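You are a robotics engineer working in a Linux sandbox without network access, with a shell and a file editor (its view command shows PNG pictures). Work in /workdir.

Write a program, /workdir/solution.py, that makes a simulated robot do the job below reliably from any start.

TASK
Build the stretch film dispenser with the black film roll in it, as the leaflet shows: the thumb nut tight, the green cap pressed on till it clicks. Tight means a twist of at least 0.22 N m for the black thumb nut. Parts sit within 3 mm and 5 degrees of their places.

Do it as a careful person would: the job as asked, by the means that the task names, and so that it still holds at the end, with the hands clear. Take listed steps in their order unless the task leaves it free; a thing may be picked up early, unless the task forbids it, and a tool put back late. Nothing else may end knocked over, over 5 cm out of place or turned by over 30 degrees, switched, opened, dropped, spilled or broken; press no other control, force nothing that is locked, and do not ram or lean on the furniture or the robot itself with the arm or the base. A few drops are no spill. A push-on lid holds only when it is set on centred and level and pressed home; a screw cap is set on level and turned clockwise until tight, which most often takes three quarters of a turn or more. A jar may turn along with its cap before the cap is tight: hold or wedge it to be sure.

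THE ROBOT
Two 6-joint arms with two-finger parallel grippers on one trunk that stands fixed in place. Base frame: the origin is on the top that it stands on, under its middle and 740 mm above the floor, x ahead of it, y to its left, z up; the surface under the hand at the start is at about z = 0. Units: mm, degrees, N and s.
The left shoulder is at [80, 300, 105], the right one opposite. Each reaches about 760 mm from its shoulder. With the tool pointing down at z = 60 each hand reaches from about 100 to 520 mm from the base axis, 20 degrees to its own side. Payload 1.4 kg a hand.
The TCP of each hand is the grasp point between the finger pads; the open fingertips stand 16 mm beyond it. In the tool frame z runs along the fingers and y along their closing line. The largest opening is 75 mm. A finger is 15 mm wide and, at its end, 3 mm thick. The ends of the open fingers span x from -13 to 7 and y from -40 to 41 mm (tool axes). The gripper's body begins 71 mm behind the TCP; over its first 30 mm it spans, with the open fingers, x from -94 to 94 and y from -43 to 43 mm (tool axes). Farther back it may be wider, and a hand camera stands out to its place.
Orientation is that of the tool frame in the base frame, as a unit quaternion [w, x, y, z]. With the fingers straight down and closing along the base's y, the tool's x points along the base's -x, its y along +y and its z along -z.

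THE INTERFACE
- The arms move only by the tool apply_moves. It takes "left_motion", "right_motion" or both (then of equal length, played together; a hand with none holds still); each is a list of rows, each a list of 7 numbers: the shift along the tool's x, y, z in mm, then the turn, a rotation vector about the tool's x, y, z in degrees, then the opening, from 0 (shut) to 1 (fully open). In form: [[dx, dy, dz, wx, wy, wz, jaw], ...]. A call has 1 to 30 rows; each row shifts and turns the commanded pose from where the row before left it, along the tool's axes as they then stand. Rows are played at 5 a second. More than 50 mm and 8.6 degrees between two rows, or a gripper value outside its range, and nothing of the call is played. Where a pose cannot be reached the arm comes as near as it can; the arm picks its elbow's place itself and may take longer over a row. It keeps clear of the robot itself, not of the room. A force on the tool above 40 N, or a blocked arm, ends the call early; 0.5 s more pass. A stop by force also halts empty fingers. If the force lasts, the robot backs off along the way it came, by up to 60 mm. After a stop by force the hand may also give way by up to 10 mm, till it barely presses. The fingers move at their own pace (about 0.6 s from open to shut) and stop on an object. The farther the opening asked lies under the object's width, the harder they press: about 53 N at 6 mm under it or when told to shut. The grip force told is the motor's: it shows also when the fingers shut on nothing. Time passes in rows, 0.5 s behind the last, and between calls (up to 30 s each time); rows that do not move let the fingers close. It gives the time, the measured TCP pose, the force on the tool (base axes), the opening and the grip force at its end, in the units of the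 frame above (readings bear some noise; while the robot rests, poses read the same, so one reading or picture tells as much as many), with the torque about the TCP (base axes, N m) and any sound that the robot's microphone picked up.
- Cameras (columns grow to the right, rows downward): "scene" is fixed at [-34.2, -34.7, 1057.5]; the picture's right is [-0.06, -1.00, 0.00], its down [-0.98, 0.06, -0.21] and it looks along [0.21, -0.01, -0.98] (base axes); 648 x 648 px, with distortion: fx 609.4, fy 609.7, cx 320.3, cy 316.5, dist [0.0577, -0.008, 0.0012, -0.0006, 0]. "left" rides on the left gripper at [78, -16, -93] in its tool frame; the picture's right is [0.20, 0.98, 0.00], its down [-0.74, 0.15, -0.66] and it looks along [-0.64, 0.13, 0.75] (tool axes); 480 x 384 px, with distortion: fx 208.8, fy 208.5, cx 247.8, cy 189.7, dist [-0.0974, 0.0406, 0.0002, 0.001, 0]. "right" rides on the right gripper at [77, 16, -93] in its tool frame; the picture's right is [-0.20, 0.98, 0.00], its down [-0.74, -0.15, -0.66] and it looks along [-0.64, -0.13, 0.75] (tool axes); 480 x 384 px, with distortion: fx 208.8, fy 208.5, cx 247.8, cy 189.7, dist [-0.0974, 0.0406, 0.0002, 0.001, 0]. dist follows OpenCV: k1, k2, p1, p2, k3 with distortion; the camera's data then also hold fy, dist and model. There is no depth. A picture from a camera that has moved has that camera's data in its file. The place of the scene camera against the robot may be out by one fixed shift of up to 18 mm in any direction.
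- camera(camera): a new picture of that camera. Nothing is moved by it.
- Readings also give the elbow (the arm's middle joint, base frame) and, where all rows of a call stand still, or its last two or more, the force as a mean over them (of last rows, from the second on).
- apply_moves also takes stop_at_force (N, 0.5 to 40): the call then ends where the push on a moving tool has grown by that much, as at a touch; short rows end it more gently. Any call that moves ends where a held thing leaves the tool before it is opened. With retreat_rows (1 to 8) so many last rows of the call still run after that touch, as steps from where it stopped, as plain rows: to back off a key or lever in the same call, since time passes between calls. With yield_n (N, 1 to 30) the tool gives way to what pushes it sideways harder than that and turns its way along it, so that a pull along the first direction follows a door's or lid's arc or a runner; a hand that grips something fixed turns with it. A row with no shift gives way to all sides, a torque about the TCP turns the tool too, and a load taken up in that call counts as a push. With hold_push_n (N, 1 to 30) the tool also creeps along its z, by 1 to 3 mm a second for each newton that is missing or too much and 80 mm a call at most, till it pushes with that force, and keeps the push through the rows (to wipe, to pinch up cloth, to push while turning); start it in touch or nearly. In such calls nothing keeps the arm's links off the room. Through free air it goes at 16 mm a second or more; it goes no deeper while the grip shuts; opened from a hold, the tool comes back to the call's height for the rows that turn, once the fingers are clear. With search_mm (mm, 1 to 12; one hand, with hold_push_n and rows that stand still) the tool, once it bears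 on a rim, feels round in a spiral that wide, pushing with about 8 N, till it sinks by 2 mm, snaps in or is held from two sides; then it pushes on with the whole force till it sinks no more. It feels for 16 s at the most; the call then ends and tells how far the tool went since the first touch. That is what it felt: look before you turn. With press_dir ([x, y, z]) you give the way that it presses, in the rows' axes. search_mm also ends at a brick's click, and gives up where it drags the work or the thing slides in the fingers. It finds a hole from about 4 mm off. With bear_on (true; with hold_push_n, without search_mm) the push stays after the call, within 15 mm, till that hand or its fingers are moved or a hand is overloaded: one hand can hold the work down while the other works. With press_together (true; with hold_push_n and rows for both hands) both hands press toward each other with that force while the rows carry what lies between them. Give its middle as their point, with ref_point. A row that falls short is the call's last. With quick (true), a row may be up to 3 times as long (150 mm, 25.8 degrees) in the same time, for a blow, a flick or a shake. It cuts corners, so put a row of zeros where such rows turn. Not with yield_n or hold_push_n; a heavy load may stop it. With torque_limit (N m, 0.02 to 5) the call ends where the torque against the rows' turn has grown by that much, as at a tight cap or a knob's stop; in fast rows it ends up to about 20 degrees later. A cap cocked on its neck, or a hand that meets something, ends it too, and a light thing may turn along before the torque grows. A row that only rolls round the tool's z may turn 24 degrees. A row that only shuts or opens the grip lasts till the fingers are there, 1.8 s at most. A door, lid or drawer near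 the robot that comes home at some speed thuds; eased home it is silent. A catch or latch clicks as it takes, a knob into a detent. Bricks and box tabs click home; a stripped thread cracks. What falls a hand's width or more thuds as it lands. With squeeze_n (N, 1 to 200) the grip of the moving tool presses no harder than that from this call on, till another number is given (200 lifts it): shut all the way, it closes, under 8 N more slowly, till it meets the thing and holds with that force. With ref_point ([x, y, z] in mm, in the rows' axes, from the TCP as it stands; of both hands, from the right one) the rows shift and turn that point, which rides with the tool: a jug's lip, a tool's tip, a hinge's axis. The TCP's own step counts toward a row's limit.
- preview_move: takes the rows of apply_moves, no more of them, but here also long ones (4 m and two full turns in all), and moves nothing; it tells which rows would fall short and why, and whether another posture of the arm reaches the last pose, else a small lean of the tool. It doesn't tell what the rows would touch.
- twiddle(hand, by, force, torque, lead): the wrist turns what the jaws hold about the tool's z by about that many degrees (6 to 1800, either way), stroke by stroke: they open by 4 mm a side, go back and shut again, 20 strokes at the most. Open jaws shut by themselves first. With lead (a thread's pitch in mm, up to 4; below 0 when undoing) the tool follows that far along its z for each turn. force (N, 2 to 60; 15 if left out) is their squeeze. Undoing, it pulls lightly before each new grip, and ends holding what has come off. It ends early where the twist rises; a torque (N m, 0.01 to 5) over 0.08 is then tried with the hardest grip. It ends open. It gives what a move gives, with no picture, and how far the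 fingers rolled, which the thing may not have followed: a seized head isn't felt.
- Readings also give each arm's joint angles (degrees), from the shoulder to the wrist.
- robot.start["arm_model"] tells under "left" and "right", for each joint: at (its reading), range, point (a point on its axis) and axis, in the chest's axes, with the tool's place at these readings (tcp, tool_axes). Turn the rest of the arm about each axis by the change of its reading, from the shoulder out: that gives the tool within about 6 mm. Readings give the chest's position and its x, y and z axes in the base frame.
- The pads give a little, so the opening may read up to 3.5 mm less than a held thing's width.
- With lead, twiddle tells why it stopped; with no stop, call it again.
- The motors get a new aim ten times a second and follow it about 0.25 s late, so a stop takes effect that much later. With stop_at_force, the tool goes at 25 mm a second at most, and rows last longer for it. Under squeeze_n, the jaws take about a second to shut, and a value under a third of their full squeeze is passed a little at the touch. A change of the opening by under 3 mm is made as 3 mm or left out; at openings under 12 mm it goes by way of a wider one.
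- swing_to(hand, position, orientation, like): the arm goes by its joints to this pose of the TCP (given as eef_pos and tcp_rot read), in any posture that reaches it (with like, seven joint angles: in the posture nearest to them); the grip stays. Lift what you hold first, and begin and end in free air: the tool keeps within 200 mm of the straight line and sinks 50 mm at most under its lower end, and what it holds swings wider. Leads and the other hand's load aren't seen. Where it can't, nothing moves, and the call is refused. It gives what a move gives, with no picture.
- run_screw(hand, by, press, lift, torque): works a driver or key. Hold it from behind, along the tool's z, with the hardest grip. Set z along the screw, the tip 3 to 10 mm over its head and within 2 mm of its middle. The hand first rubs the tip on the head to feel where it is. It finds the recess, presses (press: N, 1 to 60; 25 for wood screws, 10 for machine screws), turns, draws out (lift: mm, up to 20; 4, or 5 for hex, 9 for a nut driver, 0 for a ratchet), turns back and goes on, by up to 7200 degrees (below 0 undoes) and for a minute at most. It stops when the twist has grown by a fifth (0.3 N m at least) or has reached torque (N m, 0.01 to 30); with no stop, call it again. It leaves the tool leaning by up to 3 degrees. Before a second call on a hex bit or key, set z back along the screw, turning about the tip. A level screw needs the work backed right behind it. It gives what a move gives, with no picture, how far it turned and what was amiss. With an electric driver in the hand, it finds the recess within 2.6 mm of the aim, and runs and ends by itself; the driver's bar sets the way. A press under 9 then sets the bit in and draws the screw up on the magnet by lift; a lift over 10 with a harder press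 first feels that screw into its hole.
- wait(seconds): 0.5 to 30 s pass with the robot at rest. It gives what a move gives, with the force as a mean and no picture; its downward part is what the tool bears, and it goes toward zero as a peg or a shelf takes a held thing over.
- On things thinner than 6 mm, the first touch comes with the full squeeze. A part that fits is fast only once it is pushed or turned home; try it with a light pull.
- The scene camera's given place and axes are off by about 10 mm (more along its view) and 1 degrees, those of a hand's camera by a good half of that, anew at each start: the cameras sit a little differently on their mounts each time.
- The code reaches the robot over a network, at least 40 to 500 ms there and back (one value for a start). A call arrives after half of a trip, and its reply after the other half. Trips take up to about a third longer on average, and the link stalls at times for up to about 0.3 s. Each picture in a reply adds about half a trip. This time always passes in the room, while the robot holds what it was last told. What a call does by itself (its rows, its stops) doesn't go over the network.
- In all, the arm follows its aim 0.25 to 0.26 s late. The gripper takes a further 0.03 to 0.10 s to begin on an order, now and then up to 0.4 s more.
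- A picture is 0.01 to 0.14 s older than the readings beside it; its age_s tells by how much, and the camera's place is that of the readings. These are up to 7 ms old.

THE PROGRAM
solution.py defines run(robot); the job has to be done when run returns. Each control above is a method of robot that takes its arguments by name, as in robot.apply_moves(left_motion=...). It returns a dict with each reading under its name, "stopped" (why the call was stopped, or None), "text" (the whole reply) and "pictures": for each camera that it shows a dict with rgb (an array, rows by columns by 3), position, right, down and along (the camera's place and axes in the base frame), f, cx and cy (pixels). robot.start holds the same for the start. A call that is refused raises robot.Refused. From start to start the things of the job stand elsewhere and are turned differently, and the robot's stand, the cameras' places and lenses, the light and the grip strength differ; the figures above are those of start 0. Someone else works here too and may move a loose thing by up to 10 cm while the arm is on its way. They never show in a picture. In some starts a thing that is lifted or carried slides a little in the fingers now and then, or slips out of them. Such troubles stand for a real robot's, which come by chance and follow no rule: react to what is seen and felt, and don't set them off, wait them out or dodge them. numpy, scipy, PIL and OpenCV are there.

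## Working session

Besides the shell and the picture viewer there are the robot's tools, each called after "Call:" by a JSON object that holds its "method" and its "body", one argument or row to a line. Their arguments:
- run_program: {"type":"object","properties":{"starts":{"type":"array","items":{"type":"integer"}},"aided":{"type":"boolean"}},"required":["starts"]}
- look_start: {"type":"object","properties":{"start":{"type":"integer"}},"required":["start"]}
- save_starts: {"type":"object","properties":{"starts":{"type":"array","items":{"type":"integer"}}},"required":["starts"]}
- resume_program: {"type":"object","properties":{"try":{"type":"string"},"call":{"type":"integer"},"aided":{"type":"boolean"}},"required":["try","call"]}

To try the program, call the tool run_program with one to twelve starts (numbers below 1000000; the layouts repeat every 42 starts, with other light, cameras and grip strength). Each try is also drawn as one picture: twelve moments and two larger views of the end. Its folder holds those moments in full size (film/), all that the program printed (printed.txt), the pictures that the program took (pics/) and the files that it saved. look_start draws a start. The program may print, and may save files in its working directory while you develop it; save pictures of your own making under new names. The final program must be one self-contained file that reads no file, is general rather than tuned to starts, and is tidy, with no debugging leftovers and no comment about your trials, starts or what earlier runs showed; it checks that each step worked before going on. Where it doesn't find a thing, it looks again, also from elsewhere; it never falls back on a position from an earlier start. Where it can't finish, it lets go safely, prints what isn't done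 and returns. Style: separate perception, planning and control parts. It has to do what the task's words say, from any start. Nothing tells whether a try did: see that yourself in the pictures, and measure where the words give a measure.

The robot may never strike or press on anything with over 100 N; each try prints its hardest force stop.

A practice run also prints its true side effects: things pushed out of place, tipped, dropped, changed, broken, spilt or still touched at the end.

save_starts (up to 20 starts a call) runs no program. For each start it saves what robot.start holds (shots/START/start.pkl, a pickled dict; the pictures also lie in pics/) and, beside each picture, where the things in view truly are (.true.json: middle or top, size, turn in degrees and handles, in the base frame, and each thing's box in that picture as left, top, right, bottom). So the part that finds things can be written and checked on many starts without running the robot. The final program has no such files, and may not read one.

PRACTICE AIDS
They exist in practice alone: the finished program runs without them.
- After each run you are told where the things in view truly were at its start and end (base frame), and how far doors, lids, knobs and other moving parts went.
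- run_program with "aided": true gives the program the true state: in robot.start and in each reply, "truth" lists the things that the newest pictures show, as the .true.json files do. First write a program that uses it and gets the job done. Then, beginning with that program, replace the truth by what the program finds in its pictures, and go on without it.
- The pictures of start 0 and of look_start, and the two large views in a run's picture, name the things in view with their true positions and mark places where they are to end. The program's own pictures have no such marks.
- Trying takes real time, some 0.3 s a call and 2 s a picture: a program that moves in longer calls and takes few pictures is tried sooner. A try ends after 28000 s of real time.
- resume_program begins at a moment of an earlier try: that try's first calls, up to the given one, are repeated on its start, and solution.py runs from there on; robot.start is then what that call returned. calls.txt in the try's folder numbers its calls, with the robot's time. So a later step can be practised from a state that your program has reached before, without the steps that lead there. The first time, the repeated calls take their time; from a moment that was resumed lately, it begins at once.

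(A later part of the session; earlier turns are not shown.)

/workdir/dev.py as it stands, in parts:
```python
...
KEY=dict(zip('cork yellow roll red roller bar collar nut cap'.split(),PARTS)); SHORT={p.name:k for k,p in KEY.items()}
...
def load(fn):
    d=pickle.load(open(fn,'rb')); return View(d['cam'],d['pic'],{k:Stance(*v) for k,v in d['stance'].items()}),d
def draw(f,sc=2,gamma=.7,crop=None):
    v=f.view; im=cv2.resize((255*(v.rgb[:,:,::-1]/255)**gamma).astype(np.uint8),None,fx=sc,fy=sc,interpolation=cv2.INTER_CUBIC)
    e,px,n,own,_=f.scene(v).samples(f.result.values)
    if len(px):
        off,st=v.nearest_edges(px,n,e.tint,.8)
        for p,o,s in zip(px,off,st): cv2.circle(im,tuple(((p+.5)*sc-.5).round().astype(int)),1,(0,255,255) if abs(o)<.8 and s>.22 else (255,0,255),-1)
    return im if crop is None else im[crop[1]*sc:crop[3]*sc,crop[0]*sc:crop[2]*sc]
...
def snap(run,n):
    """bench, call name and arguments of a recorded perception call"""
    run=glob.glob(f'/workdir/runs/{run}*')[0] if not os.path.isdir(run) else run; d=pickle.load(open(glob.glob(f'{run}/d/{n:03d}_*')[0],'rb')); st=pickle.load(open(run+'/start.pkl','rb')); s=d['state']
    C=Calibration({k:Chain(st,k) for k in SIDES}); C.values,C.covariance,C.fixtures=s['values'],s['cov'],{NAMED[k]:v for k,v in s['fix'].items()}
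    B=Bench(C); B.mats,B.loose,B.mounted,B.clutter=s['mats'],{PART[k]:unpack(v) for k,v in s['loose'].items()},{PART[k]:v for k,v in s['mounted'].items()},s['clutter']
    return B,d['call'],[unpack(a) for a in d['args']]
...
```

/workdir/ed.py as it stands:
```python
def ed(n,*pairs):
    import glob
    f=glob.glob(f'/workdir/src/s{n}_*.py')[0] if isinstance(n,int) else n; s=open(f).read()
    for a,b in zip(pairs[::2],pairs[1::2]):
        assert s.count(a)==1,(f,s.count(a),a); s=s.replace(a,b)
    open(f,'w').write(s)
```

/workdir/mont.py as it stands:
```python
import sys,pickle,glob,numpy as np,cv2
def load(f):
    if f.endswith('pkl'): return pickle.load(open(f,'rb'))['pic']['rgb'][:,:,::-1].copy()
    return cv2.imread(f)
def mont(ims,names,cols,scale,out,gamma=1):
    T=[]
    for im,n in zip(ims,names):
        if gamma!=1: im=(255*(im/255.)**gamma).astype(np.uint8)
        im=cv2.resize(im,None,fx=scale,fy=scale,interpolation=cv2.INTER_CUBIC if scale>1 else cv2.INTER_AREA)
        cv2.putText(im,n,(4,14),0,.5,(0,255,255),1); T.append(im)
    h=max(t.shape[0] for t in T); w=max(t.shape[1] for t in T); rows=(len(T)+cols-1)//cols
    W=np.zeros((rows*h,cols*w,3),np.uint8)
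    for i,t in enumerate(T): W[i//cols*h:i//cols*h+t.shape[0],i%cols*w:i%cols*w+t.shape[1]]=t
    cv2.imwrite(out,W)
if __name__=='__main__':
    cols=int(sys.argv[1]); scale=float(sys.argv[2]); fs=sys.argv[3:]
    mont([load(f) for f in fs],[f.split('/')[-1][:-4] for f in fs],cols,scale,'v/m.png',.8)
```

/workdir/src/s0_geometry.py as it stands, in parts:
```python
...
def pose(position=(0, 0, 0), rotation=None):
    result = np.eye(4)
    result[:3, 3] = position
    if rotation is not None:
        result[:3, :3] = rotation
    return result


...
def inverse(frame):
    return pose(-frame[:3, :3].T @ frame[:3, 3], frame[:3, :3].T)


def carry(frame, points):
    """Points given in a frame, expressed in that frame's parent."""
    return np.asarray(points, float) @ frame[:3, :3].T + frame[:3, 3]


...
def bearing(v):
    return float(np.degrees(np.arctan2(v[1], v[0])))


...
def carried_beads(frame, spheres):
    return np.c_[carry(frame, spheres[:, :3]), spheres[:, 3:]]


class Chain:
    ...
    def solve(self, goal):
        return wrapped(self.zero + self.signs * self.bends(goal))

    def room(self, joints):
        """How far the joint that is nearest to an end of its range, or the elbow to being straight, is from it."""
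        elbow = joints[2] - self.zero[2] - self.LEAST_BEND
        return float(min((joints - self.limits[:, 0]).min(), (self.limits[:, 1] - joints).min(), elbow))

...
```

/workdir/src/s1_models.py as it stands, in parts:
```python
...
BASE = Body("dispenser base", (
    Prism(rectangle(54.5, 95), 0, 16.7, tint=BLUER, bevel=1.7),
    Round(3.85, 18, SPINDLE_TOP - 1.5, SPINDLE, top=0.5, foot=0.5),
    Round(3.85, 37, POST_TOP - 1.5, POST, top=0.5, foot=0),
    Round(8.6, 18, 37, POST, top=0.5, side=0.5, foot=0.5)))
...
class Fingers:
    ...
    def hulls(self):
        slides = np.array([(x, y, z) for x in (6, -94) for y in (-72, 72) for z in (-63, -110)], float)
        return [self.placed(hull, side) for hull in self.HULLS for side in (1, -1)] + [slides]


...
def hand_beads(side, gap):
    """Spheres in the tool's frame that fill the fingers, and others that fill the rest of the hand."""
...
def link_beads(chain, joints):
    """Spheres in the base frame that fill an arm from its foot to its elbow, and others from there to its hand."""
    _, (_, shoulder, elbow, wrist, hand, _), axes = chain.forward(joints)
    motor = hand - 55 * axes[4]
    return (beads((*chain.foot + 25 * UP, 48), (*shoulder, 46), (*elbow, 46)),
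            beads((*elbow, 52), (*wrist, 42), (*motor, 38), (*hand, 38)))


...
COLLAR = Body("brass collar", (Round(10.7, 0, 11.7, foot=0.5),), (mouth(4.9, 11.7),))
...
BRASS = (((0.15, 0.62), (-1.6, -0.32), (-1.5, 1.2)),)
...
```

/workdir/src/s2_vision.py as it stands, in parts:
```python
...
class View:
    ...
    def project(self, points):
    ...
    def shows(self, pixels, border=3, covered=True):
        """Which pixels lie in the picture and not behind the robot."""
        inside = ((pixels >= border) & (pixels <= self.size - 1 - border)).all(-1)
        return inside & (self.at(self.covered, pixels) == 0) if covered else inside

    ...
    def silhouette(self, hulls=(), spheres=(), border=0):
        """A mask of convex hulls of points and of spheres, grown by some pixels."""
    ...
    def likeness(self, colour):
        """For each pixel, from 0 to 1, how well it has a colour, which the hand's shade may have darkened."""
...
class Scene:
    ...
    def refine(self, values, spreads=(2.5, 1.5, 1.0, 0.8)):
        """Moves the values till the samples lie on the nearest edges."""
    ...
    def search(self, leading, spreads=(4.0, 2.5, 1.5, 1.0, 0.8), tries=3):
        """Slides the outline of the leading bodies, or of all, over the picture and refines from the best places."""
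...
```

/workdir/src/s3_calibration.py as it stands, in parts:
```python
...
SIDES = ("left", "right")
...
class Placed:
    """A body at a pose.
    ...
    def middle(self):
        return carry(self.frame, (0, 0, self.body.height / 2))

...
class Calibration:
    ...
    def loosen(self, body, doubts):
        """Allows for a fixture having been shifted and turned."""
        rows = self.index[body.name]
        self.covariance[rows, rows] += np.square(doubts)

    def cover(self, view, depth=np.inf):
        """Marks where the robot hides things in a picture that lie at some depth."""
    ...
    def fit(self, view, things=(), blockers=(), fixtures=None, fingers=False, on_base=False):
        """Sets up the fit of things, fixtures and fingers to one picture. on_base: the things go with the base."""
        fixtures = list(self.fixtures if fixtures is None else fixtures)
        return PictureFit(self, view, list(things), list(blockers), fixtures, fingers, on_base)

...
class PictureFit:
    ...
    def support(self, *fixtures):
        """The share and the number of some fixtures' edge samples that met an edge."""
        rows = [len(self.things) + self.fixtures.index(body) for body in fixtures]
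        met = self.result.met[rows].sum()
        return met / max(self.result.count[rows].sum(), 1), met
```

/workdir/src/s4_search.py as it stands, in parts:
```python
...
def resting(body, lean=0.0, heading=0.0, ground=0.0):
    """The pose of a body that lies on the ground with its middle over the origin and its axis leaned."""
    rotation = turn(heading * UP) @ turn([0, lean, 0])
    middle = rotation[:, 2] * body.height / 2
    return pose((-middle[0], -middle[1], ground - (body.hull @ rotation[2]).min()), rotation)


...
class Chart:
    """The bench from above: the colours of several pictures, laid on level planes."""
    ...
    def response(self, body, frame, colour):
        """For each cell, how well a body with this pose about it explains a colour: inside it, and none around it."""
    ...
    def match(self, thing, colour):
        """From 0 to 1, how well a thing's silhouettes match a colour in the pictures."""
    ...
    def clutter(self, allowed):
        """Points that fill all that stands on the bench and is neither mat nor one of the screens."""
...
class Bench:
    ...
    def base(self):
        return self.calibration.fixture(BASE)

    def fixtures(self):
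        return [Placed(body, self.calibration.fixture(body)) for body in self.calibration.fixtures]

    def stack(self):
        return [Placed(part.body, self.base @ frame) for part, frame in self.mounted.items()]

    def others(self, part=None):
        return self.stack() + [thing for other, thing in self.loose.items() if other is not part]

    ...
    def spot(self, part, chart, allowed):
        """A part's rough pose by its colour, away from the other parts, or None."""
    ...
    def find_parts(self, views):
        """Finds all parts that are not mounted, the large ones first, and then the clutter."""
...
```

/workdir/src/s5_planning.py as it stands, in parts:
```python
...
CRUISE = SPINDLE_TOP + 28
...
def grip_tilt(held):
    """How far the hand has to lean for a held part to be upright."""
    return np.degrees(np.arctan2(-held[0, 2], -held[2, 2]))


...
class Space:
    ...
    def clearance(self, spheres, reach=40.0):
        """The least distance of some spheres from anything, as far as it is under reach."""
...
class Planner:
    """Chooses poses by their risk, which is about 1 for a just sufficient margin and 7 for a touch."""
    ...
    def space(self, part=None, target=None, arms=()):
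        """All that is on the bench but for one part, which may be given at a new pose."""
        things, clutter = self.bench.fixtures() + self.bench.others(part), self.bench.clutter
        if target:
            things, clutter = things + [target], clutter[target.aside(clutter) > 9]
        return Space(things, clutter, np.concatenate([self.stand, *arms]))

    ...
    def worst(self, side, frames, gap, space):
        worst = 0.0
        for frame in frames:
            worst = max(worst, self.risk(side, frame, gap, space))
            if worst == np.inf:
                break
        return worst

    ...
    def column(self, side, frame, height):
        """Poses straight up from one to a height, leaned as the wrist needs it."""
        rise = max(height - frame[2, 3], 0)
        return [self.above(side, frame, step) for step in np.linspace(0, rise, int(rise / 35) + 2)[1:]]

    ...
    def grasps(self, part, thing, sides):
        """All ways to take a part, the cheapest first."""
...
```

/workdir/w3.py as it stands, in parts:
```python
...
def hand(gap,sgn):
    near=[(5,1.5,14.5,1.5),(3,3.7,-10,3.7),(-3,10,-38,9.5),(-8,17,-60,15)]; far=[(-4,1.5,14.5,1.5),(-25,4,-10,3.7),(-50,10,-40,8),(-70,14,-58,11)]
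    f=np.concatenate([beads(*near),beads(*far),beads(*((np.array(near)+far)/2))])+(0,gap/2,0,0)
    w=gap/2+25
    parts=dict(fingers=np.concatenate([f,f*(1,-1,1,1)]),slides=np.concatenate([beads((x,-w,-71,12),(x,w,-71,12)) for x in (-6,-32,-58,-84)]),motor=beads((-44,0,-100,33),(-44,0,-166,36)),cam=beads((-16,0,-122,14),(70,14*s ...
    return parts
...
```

```bash
cd /workdir; export OMP_NUM_THREADS=1 OPENBLAS_NUM_THREADS=1; python3 - <<'E'
from ed import ed
ed(7,'PROBES = (0, 0), (0, 0), (2, 0), (-2, 0), (0, 1.8), (0, -1.8), (4, 0), (-4, 0)','PROBES = (0, 0), (0, 0), (1.5, 0), (-1.5, 0), (0, 1.5), (0, -1.5), (3, 0), (-3, 0), (4.5, 0), (-4.5, 0)')
E
./lg 049_start44 638 650 | cut -c1-170;  ./lg 049_start53 360 470 | cut -c1-190; ./lg 049_start57 465 530 | cut -c1-190 | awk '!/veto/ || c++<4'
```

```text
 641 1245 take gap 16.6 3s
 647 1255 #95 follow_base left False [0. 0. 0.] 0.5s
 647 1255 bring_over SETBACK the dispenser base is not where it was
 361 579 #52 measure bar moved [-0.1 1.8 -1.2] in base [0.2 1. 159.8] axis [-0.7 -0.7] yaw 90.0 sup 0.97 truth [0. 1.] z161.0 tilt0 1.8s
 361 579 attempt =========== bar True 11s
 369 590 plan_fetch SETBACK no way to take the brass collar
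 369 590 reach_for SETBACK no way to take the brass collar
 369 590 take SETBACK no way to take the brass collar
 402 667 #53 find_fixtures True [317.5 16.9] -0 18.5s
 402 667 #54 find_parts nut[426. 159.]81 cap[231. -270.]82 collar[504. 93.]64 6.0s
 402 667 recover 25s
 408 667 plan_fetch collar left cost 12.5 tilt 37 head 0 gap 40 7s
 412 710 #55 examine collar moved [-2.2 5.6 1.3] lean 0 sup 0.90 rel [184.3 81.8] truth [188. 76.] z0.0 tilt0 0.7s
 416 710 plan_fetch collar left cost 8.3 tilt -22 head -120 gap 32 DETOUR 7s
 422 733 #56 examine collar moved [2.9 -1. 0.4] lean 0 sup 0.93 rel [187.2 80.8] truth [188. 76.] z0.0 tilt0 0.5s
 426 738 #57 examine collar moved [-1. -0.2 0.3] lean 0 sup 0.95 rel [186.2 80.5] truth [188. 76.] z0.0 tilt0 0.4s
 429 743 reach_for at [0.6 0.1 9.4] 15s
 433 752 take gap 20.8 15s
 443 770 set_down 1s
 445 774 plan_fetch collar left cost 0.1 tilt 30 head -60 gap 40 1s
 450 786 #58 examine collar moved [1.4 -2.5 2.5] lean 0 sup 0.90 rel [-123.7 -16.9] truth [-122. -16.] z0.0 tilt0 0.6s
 451 786 plan_fetch collar left cost 0.1 tilt 30 head -60 gap 40 1s
 453 789 #59 examine collar moved [-0.4 0.8 0.5] lean 0 sup 0.82 rel [-124.2 -16.1] truth [-122. -16.] z0.0 tilt0 0.5s
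 456 793 #60 examine collar moved [-0.8 0.1 0.9] lean 0 sup 0.76 rel [-125.1 -16.] truth [-122. -16.] z0.0 tilt0 0.7s
 458 797 reach_for at [-0.3 0.6 7.6] 3s
 462 805 take gap 20.8 3s
 467 813 #61 follow_base right True [0.5 0.2 -0.2] 0.2s
 467 813 bring_over Mounting(cost=0.0, yaw=50, release=171) ['left', 'right'] 1s
 469 813 #62 measure collar moved [2.6 -2.4 0.6] in base [2.2 39. 216.2] axis [-0.4 0.6] sup 0.88 truth [2. 39.] z215.0 tilt1 1.7s
 470 817 lower to 210.0 in base [0.6 42.3 209.1] axis [-0.1 0.1] 0s
 472 622 plan_fetch SETBACK no way to take the brass collar
 472 622 reach_for SETBACK no way to take the brass collar
 472 622 take SETBACK no way to take the brass collar
 505 695 #64 find_fixtures True [307.8 10.3] -1 15.3s
 505 695 #65 find_parts nut[471. -219.]74 cap[483. -141.]82 collar[111. -9.]52 5.0s
 505 695 recover 21s
 506 695 plan_fetch collar left cost 0.3 tilt 30 head -90 gap 40 1s
 510 725 #66 examine collar moved [-2. -3. 3.4] lean 0 sup 0.84 rel [-198.7 -22.3] truth [-195. -21.] z0.0 tilt0 0.6s
 511 725 plan_fetch collar left cost 0.3 tilt 30 head -90 gap 40 1s
 513 728 #67 examine collar moved [-0.4 0.9 1.1] lean 0 sup 0.78 rel [-199.1 -21.4] truth [-195. -21.] z0.0 tilt0 0.6s
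 519 734 #68 examine collar moved [-1.5 0.9 1.4] lean 0 sup 0.79 rel [-200.7 -20.5] truth [-195. -21.] z0.0 tilt0 0.6s
 522 738 reach_for at [-0.2 0.6 8.8] 5s
 526 745 take gap 20.8 5s
```

```bash
cd /workdir; export OMP_NUM_THREADS=1 OPENBLAS_NUM_THREADS=1; grep find_parts runs/049_start57/log.txt runs/049_start53/log.txt | cut -c1-300; cat > d8.py <<'E'
from dev import *
ims=[];names=[]
for run,n in (('049_start57',1),('049_start53',1),('049_start53',54)):
    B,call,(views,)=snap(run,n); B.find_parts(views); p=KEY['collar']; print(run,{SHORT[q.name]:(t.middle.round(),round(float(t.support),2)) for q,t in B.loose.items() if q is p})
    im=np.zeros((440,800,3),np.uint8); P=lambda q:(int(400-q[1]/1.5),int(440-q[0]/1.5))
    for c in B.clutter: cv2.circle(im,P(c),1,(255,int(c[2]*1.5),100),-1)
    for t in B.fixtures()+B.others(): cv2.polylines(im,[cv2.convexHull(np.array([P(q) for q in carry(t.frame,t.body.hull)]))],True,(0,255,255) if t.body is COLLAR else (0,255,0))
    ims.append(im); names.append(run+' %d'%n)
B,call,a=snap('049_start44',95); v=a[0]; B.calibration.cover(v); B.calibration.loosen(BASE,(6,6,2)); f=B.calibration.fit(v,blockers=B.stack()+a[1],on_base=True).refine(); print(f.support(BASE)); im=draw(f); ims.append(cv2.resize(im,(550,440))); names.append('44'); ims[-1]=np.pad(ims[-1],((0,0),(0,250),(0,0)))
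mont(ims,names,2,.8,'v/m.png')
E
python3 d8.py
```

```text
runs/049_start57/log.txt:  25    42   #1 find_parts roll[480. 120.]57 roller[ 387. -255.]74 red[411.  99.]85 yellow[252. 174.]87 nut[ 471. -219.]68 cork[480.   9.]77 cap[ 483. -141.]82 bar[ 333. -210.]82 collar[477. 498.]27 13.3s
runs/049_start57/log.txt: 505   695   #65 find_parts nut[ 471. -219.]74 cap[ 483. -141.]82 collar[111.  -9.]52 5.0s
runs/049_start53/log.txt:  26    49   #1 find_parts roll[99. 81.]43 roller[ 399. -246.]79 red[ 474. -120.]91 yellow[261. 180.]87 nut[426. 156.]81 cork[468. -36.]74 cap[ 228. -270.]85 bar[ 342. -201.]82 collar[507.  93.]58 15.9s
runs/049_start53/log.txt: 402   667   #54 find_parts nut[426. 159.]81 cap[ 231. -270.]82 collar[504.  93.]64 6.0s
049_start57 {'collar': (array([477., 498.,   6.]), 0.27)}
049_start53 {'collar': (array([507.,  93.,   6.]), 0.58)}
049_start53 {'collar': (array([504.,  93.,   6.]), 0.64)}
(np.float64(0.851063829787234), np.float64(20.0))
```

View /workdir/v/m.png

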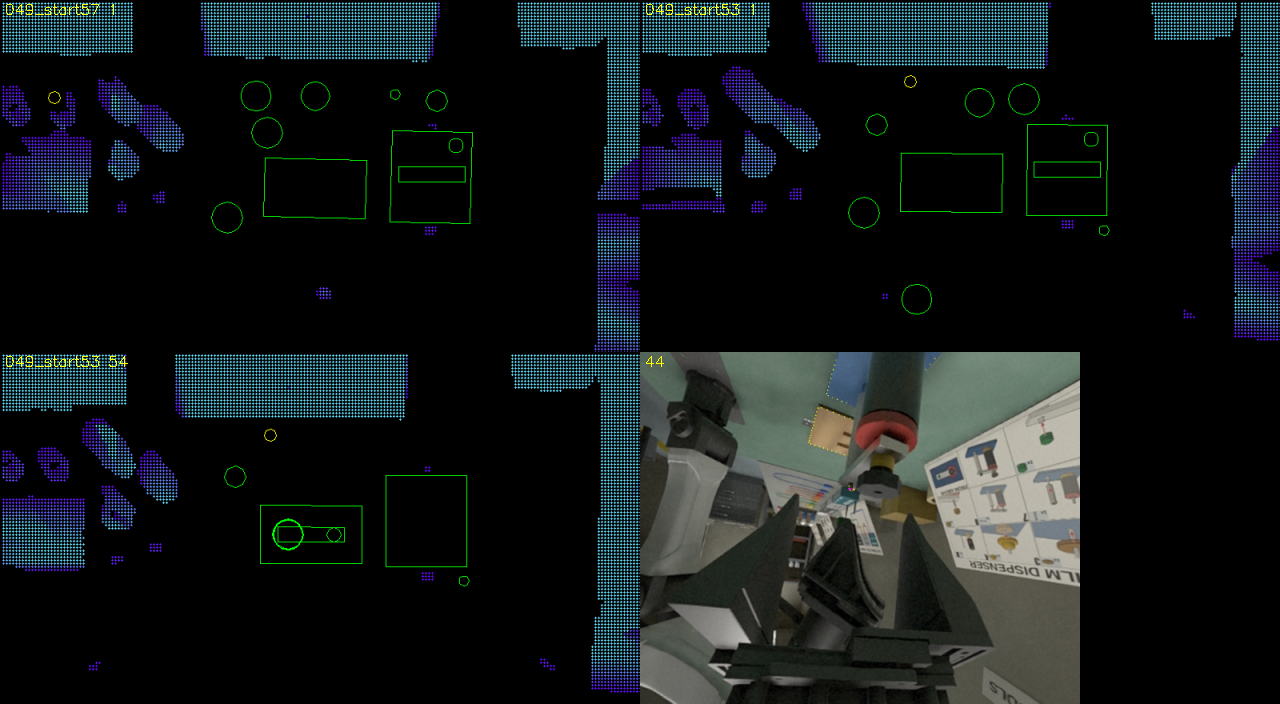

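```bash
cd /workdir; export OMP_NUM_THREADS=1 OPENBLAS_NUM_THREADS=1; cat > d9.py <<'E'
from dev import *
B,call,a=snap('049_start53',55); P=Planner(B.calibration.chains,B,lambda *a:True); p=KEY['collar']; th=B.loose[p]; print(th.position,B.base[:3,3],B.clutter[(abs(B.clutter[:,1]-90)<6)&(B.clutter[:,0]>500)&(B.clutter[:,0]<560)][::3].tolist())
sp=P.space(p,th)
for g in P.grasps(p,th,SIDES)[:6]:
    ch=P.chains[g.side]; J=ch.solve(g.frame); fi,hand=(carried_beads(g.frame,s) for s in hand_beads(g.side,g.gap)); up,fore=link_beads(ch,J)
    col=P.worst(g.side,P.column(g.side,g.frame,CRUISE),g.gap,sp)
    print(g.side,'%.1f tilt %.0f head %.0f room %.0f fingers %.0f hand %.0f fore %.0f floor %.0f column %.1f'%(g.cost,grip_tilt(g.held),bearing(g.frame[:,1])-90,ch.room(J),sp.clearance(fi),sp.clearance(hand),sp.clearance(fore),(hand[:,2]-hand[:,3]).min(),col))
B,call,(views,)=snap('049_start57',1); ims=[]; th=Placed(COLLAR,pose((111,-9,0)))
ch=Chart(B.calibration,views); print(ch.match(th,BRASS), ch.response(COLLAR,resting(COLLAR),BRASS)[37,197])
for v,c,o in zip(views,ch.cameras,ch.open):
    q=v.project(carry(inverse(c),th.middle)); 
    if v.shows(q,12,False):
        x,y=q.round().astype(int); w=np.s_[y-12:y+12,x-12:x+12]; ims.append(cv2.resize(np.vstack([(255*(v.rgb[w][:,:,::-1]/255)**.7),np.dstack([255*v.likeness(BRASS)[w]]*2+[255*(1-o[w])])]).astype(np.uint8),None,fx=7,fy=7,interpolation=cv2.INTER_NEAREST)); print(v.name,(v.tones-v.mat)[y-2:y+3:2,x-2:x+3:2].reshape(-1,3).round(2).tolist())
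mont(ims,['']*len(ims),len(ims),1,'v/m.png')
E
python3 d9.py
```

```text
[504.  93.   0.] [317.46  16.87   0.  ] [[540.0, 90.0, 6.0], [558.0, 90.0, 6.0], [552.0, 90.0, 18.0], [546.0, 90.0, 30.0], [540.0, 90.0, 42.0], [558.0, 90.0, 42.0], [552.0, 90.0, 54.0], [546.0, 90.0, 66.0], [540.0, 90.0, 78.0], [558.0, 90.0, 78.0], [552.0, 90.0, 90.0], [546.0, 90.0, 102.0], [540.0, 90.0, 114.0], [558.0, 90.0, 114.0], [552.0, 90.0, 126.0], [546.0, 90.0, 138.0], [540.0, 90.0, 150.0], [558.0, 90.0, 150.0]]
left 8.6 tilt 37 head 0 room 62 fingers 5 hand 0 fore 25 floor 25 column 7.8
left 8.6 tilt 37 head 0 room 62 fingers 5 hand 0 fore 25 floor 25 column 7.8
left 9.2 tilt -22 head -120 room 12 fingers 5 hand 2 fore 8 floor 41 column 2.7
left 14.5 tilt -22 head -120 room 12 fingers 2 hand -0 fore 8 floor 41 column 5.9
left 27.5 tilt 44 head -30 room 66 fingers 3 hand -5 fore 40 floor 8 column 10.4
left 33.4 tilt 44 head 30 room 49 fingers 3 hand -5 fore 1 floor 8 column 11.6
0.28631273508702726 0.2906559
left [[0.28999999165534973, -0.27000001072883606, 0.36000001430511475], [0.3199999928474426, -0.2199999988079071, -0.5], [0.25999999046325684, -0.029999999329447746, -0.4300000071525574], [0.3199999928474426, -0.4000000059604645, 0.09000000357627869], [0.3100000023841858, -0.12999999523162842, -0.46000000834465027], [0.27000001072883606, -0.019999999552965164, -0.4399999976158142], [0.30000001192092896, -0.3199999928474426, 0.3700000047683716], [0.3499999940395355, -0.38999998569488525, -0.49000000953674316], [0.3199999928474426, -0.23999999463558197, -0.5]]
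left [[0.4099999964237213, -0.5, -0.1599999964237213], [0.4099999964237213, -0.5099999904632568, -0.15000000596046448], [0.38999998569488525, -0.5699999928474426, -0.20999999344348907], [0.44999998807907104, -0.7400000095367432, -0.6899999976158142], [0.4399999976158142, -0.6399999856948853, -0.6000000238418579], [0.4300000071525574, -0.5400000214576721, -0.28999999165534973], [0.5099999904632568, -0.7599999904632568, -1.2599999904632568], [0.47999998927116394, -0.75, -1.5399999618530273], [0.5199999809265137, -0.8600000143051147, -1.2899999618530273]]
right [[0.25, -0.029999999329447746, -0.4000000059604645], [0.25, -0.009999999776482582, -0.38999998569488525], [0.30000001192092896, -0.25, -0.44999998807907104], [0.33000001311302185, -0.3700000047683716, -0.38999998569488525], [0.3100000023841858, -0.20000000298023224, -0.44999998807907104], [0.33000001311302185, -0.4099999964237213, -0.18000000715255737], [0.30000001192092896, -0.23999999463558197, 0.550000011920929], [0.3100000023841858, -0.30000001192092896, 0.20000000298023224], [0.30000001192092896, -0.1899999976158142, 0.6299999952316284]]
right [[0.36000001430511475, -1.0, -0.6499999761581421], [0.4099999964237213, -0.6899999976158142, -0.4000000059604645], [0.41999998688697815, -0.6000000238418579, -0.3100000023841858], [0.4300000071525574, -0.5, -0.15000000596046448], [0.4399999976158142, -0.49000000953674316, -0.23999999463558197], [0.46000000834465027, -0.5099999904632568, -0.3400000035762787], [0.47999998927116394, -0.6299999952316284, -0.5400000214576721], [0.5600000023841858, -0.7799999713897705, -1.4299999475479126], [0.5799999833106995, -0.8500000238418579, -1.5800000429153442]]
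scene [[0.3400000035762787, -0.27000001072883606, -0.38999998569488525], [0.33000001311302185, -0.30000001192092896, -0.3199999928474426], [0.25999999046325684, -0.07000000029802322, 0.4399999976158142], [0.28999999165534973, -0.09000000357627869, -0.3400000035762787], [0.28999999165534973, -0.12999999523162842, -0.3499999940395355], [0.28999999165534973, -0.1599999964237213, -0.07999999821186066], [0.28999999165534973, -0.10999999940395355, -0.3400000035762787], [0.30000001192092896, -0.15000000596046448, -0.3499999940395355], [0.28999999165534973, -0.10000000149011612, 0.1899999976158142]]
```

View /workdir/v/m.png

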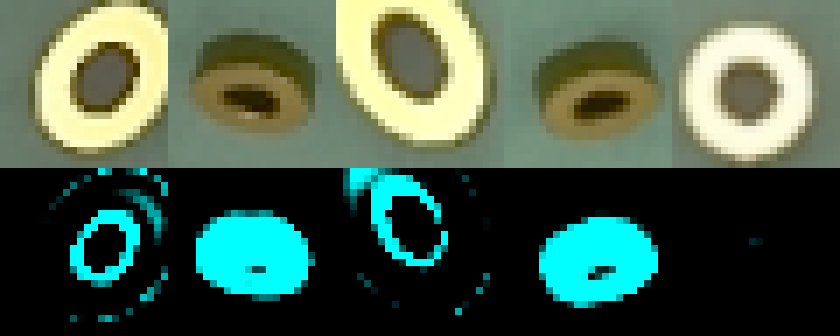

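```bash
cd /workdir; export OMP_NUM_THREADS=1 OPENBLAS_NUM_THREADS=1; python3 - <<'E'
import json,glob
for f in glob.glob('shots/1/pics/000_*.true.json'):
    for t in json.load(open(f))['things']:
        if any(k in t['name'] for k in ('sleeve','knob','leaflet','plug')) and 'core' not in t['name']: print(t['name'],t['size'],t['tilt'],t['foot_top_z'])
E
cat > c13.py <<'E'
from dev import *
from multiprocessing import Pool
import re
p=KEY['collar']
W=[BRASS,BRASS+(((0.15,0.45),(-0.4,-0.02),(0.45,2.5)),),BRASS+(((0.15,0.45),(-0.4,0.04),(0.45,2.5)),)]
def go(run):
    B,call,(views,)=snap(run,1); B.loose={q:t for q,t in snap(run,2)[0].loose.items() if q.width>22}; out=run[5:]
    m=[re.search(r'truth \[ *(\S+) +(\S+) *\]',l) for l in open(run+'/log.txt') if 'examine collar' in l]
    if not m or not m[0]: return out+' no truth'
    true=B.base[:2,3]+[float(x) for x in m[0].groups()]; near=np.linalg.norm(Chart.CELLS-true,axis=-1)<30; ch=Chart(B.calibration,views)
    for w in W:
        q=replace(p,colour=w); a,b=B.spot(q,ch,near),B.spot(q,ch,~near); out+=' | %.2f %.2f'%(a.support if a else 0,b.support if b else 0)
    return out+' '+(str(b.middle[:2].round()) if b else '')
for s in Pool(2).imap(go,[os.path.dirname(f) for q in ('041','046','049') for f in sorted(glob.glob(f'runs/{q}*/log.txt'))]): print(s,flush=True)
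E
time python3 c13.py
```

```text
silver knob [26.0, 26.0, 18.0] 0 [0.0, 18.0]
silver knob [26.0, 26.0, 18.0] 0 [0.0, 18.0]
brass sleeve [47.0, 47.0, 30.0] 0 [0.0, 30.0]
brass sleeve [47.0, 47.0, 30.0] 0 [0.0, 30.0]
silver knob [26.0, 26.0, 18.0] 0 [0.0, 18.0]
silver knob [26.0, 26.0, 18.0] 0 [0.0, 18.0]
brass sleeve [47.0, 47.0, 30.0] 0 [0.0, 30.0]
brass sleeve [47.0, 47.0, 30.0] 0 [0.0, 30.0]
silver knob [26.0, 26.0, 18.0] 0 [0.0, 18.0]
silver knob [26.0, 26.0, 18.0] 0 [0.0, 18.0]
brass sleeve [47.0, 47.0, 30.0] 0 [0.0, 30.0]
brass sleeve [47.0, 47.0, 30.0] 0 [0.0, 30.0]
041_start10 | 0.57 0.30 | 0.57 0.30 | 0.57 0.30 [396. 411.]
041_start14 | 0.43 0.29 | 0.43 0.29 | 0.43 0.28 [435. 474.]
041_start17 | 0.65 0.32 | 0.65 0.32 | 0.65 0.32 [438. 531.]
041_start21 | 0.78 0.22 | 0.78 0.22 | 0.78 0.22 [ 597. -270.]
041_start22 | 0.62 0.30 | 0.62 0.30 | 0.62 0.29 [429. 489.]
041_start26 | 0.52 0.33 | 0.53 0.33 | 0.53 0.33 [480. 594.]
041_start33 no truth
041_start7 | 0.54 0.33 | 0.54 0.33 | 0.54 0.33 [438. 222.]
046_start14 | 0.50 0.31 | 0.50 0.31 | 0.50 0.30 [432. 477.]
046_start33 | 0.56 0.29 | 0.56 0.29 | 0.56 0.29 [453. 459.]
046_start42 | 0.74 0.34 | 0.74 0.34 | 0.74 0.34 [468.  -9.]
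046_start45 | 0.69 0.31 | 0.69 0.31 | 0.69 0.31 [456. 573.]
046_start46 | 0.53 0.31 | 0.53 0.31 | 0.53 0.31 [441.  30.]
046_start47 | 0.70 0.30 | 0.70 0.30 | 0.70 0.30 [435. 567.]
046_start50 | 0.55 0.30 | 0.55 0.30 | 0.55 0.30 [468. 582.]
046_start65 | 0.71 0.33 | 0.71 0.33 | 0.71 0.33 [423. 489.]
046_start77 | 0.36 0.30 | 0.36 0.30 | 0.36 0.30 [423. 489.]
046_start79 | 0.39 0.30 | 0.39 0.30 | 0.39 0.30 [432. 492.]
046_start80 | 0.42 0.30 | 0.51 0.30 | 0.52 0.30 [381. 528.]
046_start81 | 0.54 0.29 | 0.54 0.29 | 0.54 0.29 [429. 567.]
049_start43 | 0.74 0.35 | 0.74 0.35 | 0.74 0.35 [468. 516.]
049_start44 | 0.50 0.33 | 0.50 0.33 | 0.50 0.33 [417. 393.]
049_start48 | 0.49 0.36 | 0.49 0.36 | 0.49 0.34 [420. 429.]
049_start51 | 0.61 0.35 | 0.61 0.35 | 0.61 0.35 [483.   9.]
049_start53 | 0.58 0.34 | 0.58 0.34 | 0.58 0.34 [477. 597.]
049_start54 | 0.57 0.28 | 0.57 0.28 | 0.57 0.28 [435. 483.]
049_start55 | 0.75 0.34 | 0.83 0.34 | 0.83 0.34 [459. -42.]
049_start57 | 0.27 0.27 | 0.58 0.27 | 0.68 0.27 [477. 498.]
049_start58 | 0.59 0.29 | 0.59 0.29 | 0.59 0.29 [441. 483.]
049_start60 | 0.59 0.39 | 0.59 0.39 | 0.59 0.39 [474. 597.]
049_start61 | 0.44 0.37 | 0.44 0.37 | 0.44 0.37 [408. 597.]
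049_start62 | 0.57 0.28 | 0.57 0.28 | 0.57 0.28 [414. 588.]
real	0m53.135s
user	1m37.138s
sys	0m3.654s
```

```bash
cd /workdir; export OMP_NUM_THREADS=1 OPENBLAS_NUM_THREADS=1; python3 - <<'E'
from ed import ed
ed(1,'BRASS = (((0.15, 0.62), (-1.6, -0.32), (-1.5, 1.2)),)','BRASS = (((0.15, 0.62), (-1.6, -0.32), (-1.5, 1.2)), ((0.15, 0.45), (-0.4, 0.04), (0.45, 2.5)))')
E
cat > d9.py <<'E'
from dev import *
import re
rows=[]
for run in ('046_start77','046_start79','041_start14','049_start61'):
    B,call,(views,)=snap(run,1); ims=[]; m=[re.search(r'truth \[ *(\S+) +(\S+) *\]',l) for l in open(f'runs/{run}/log.txt') if 'examine collar' in l]; true=B.base[:2,3]+[float(x) for x in m[0].groups()]
    ch=Chart(B.calibration,views); th=B.spot(KEY['collar'],ch,np.linalg.norm(Chart.CELLS-true,axis=-1)<30)
    for v,c,o in zip(views,ch.cameras,ch.open):
        q=v.project(carry(inverse(c),th.middle)); 
        if v.shows(q,20,False) and carry(inverse(c),th.middle)[2]>50:
            x,y=q.round().astype(int); w=np.s_[y-20:y+20,x-20:x+20]; s=v.silhouette(th.hulls(c))[w]
            ims.append(cv2.resize(np.vstack([(255*(v.rgb[w][:,:,::-1]/255)**.7),np.dstack([255*v.likeness(BRASS)[w],120*s,255*(1-o[w])])]).astype(np.uint8),None,fx=3,fy=3,interpolation=cv2.INTER_NEAREST))
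    r=np.hstack(ims); rows.append(np.pad(r,((0,4),(0,1320-r.shape[1]),(0,0))))
cv2.imwrite('v/m.png',np.vstack(rows))
E
python3 d9.py
```

```text
(no output)
```

View /workdir/v/m.png

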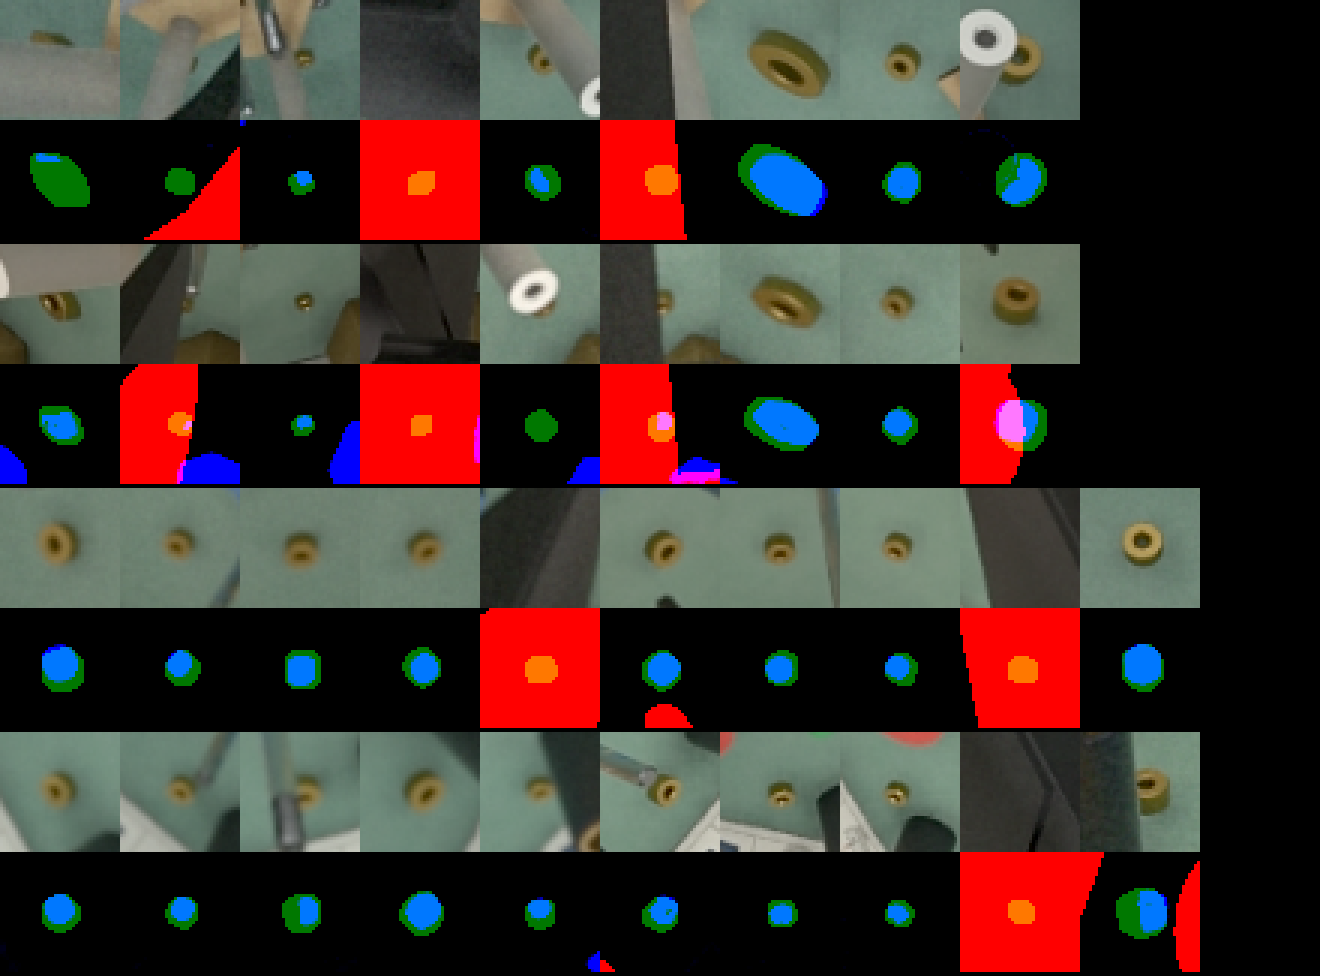

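```bash
cd /workdir; ls; wc -l src/*; cat ed.py build.py sm
```

```text
__pycache__
a1.py
a2.py
a3.py
a4.py
a5.py
a6.py
a7.py
a8.py
bound.pkl
build.py
bundle.py
c1.py
c10.py
c11.py
c12.py
c13.py
c2.py
c3.py
c4.py
c5.py
c6.py
c7.py
c8.py
c9.py
cal0.pkl
cal_a.pkl
cal_b.pkl
cal_boot.pkl
cal_c.pkl
cal_d.pkl
cal_e.pkl
cal_f.pkl
colours.pkl
d1.py
d2.py
d3.py
d4.py
d5.py
d6.py
d7.py
d8.py
d9.py
dbg.py
dev.py
dims.py
e1.py
ed.py
hooks.py
keep
lg
lib.py
mont.py
pics
runs
shots
sm
solution.py
src
src_old
st2.py
start0
stats.py
t.py
t1.py
t2.py
t3.py
t4.py
t5.py
t6.py
t7.py
t8.py
t9.py
u1.py
u2.py
u3.py
v
vis.py
w1.py
w2.py
w3.py
w4.py
w5.py
xp.py
xrun.py
      0 src/__pycache__
    195 src/s0_geometry.py
    384 src/s1_models.py
    218 src/s2_vision.py
    250 src/s3_calibration.py
    305 src/s4_search.py
    285 src/s5_planning.py
    129 src/s6_control.py
    450 src/s7_job.py
   2216 total
def ed(n,*pairs):
    import glob
    f=glob.glob(f'/workdir/src/s{n}_*.py')[0] if isinstance(n,int) else n; s=open(f).read()
    for a,b in zip(pairs[::2],pairs[1::2]):
        assert s.count(a)==1,(f,s.count(a),a); s=s.replace(a,b)
    open(f,'w').write(s)
import glob,sys,re
text='\n'.join(''.join(l for l in open(f) if '# BUILD: drop' not in l) for f in sorted(glob.glob('/workdir/src/s*.py')))
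text=re.sub(r'\n{4,}','\n\n\n',text)
if len(sys.argv)>1: text+='\n\n'+open('/workdir/hooks.py').read()
open('/workdir/solution.py','w').write(text); compile(text,'s','exec'); print(text.count('\n'),'lines')
#!/bin/bash
# sm batch : setbacks and odd events of each run
for d in $(ls -d runs/$1* | sort -V); do echo "== ${d#runs/} $(tail -1 $d/printed.txt)"; ./lg ${d#runs/} | grep -E "SETBACK|DETOUR|NONE|lag|force|Error|align \([^0]|align \(0, [^0]|left the tool|crack" | awk '{k=$1; if(k!=p||$0!~/SETBACK/)print; p=k}' | cut -c1-${2:-150}; donewc: src/__pycache__: Is a directory
```

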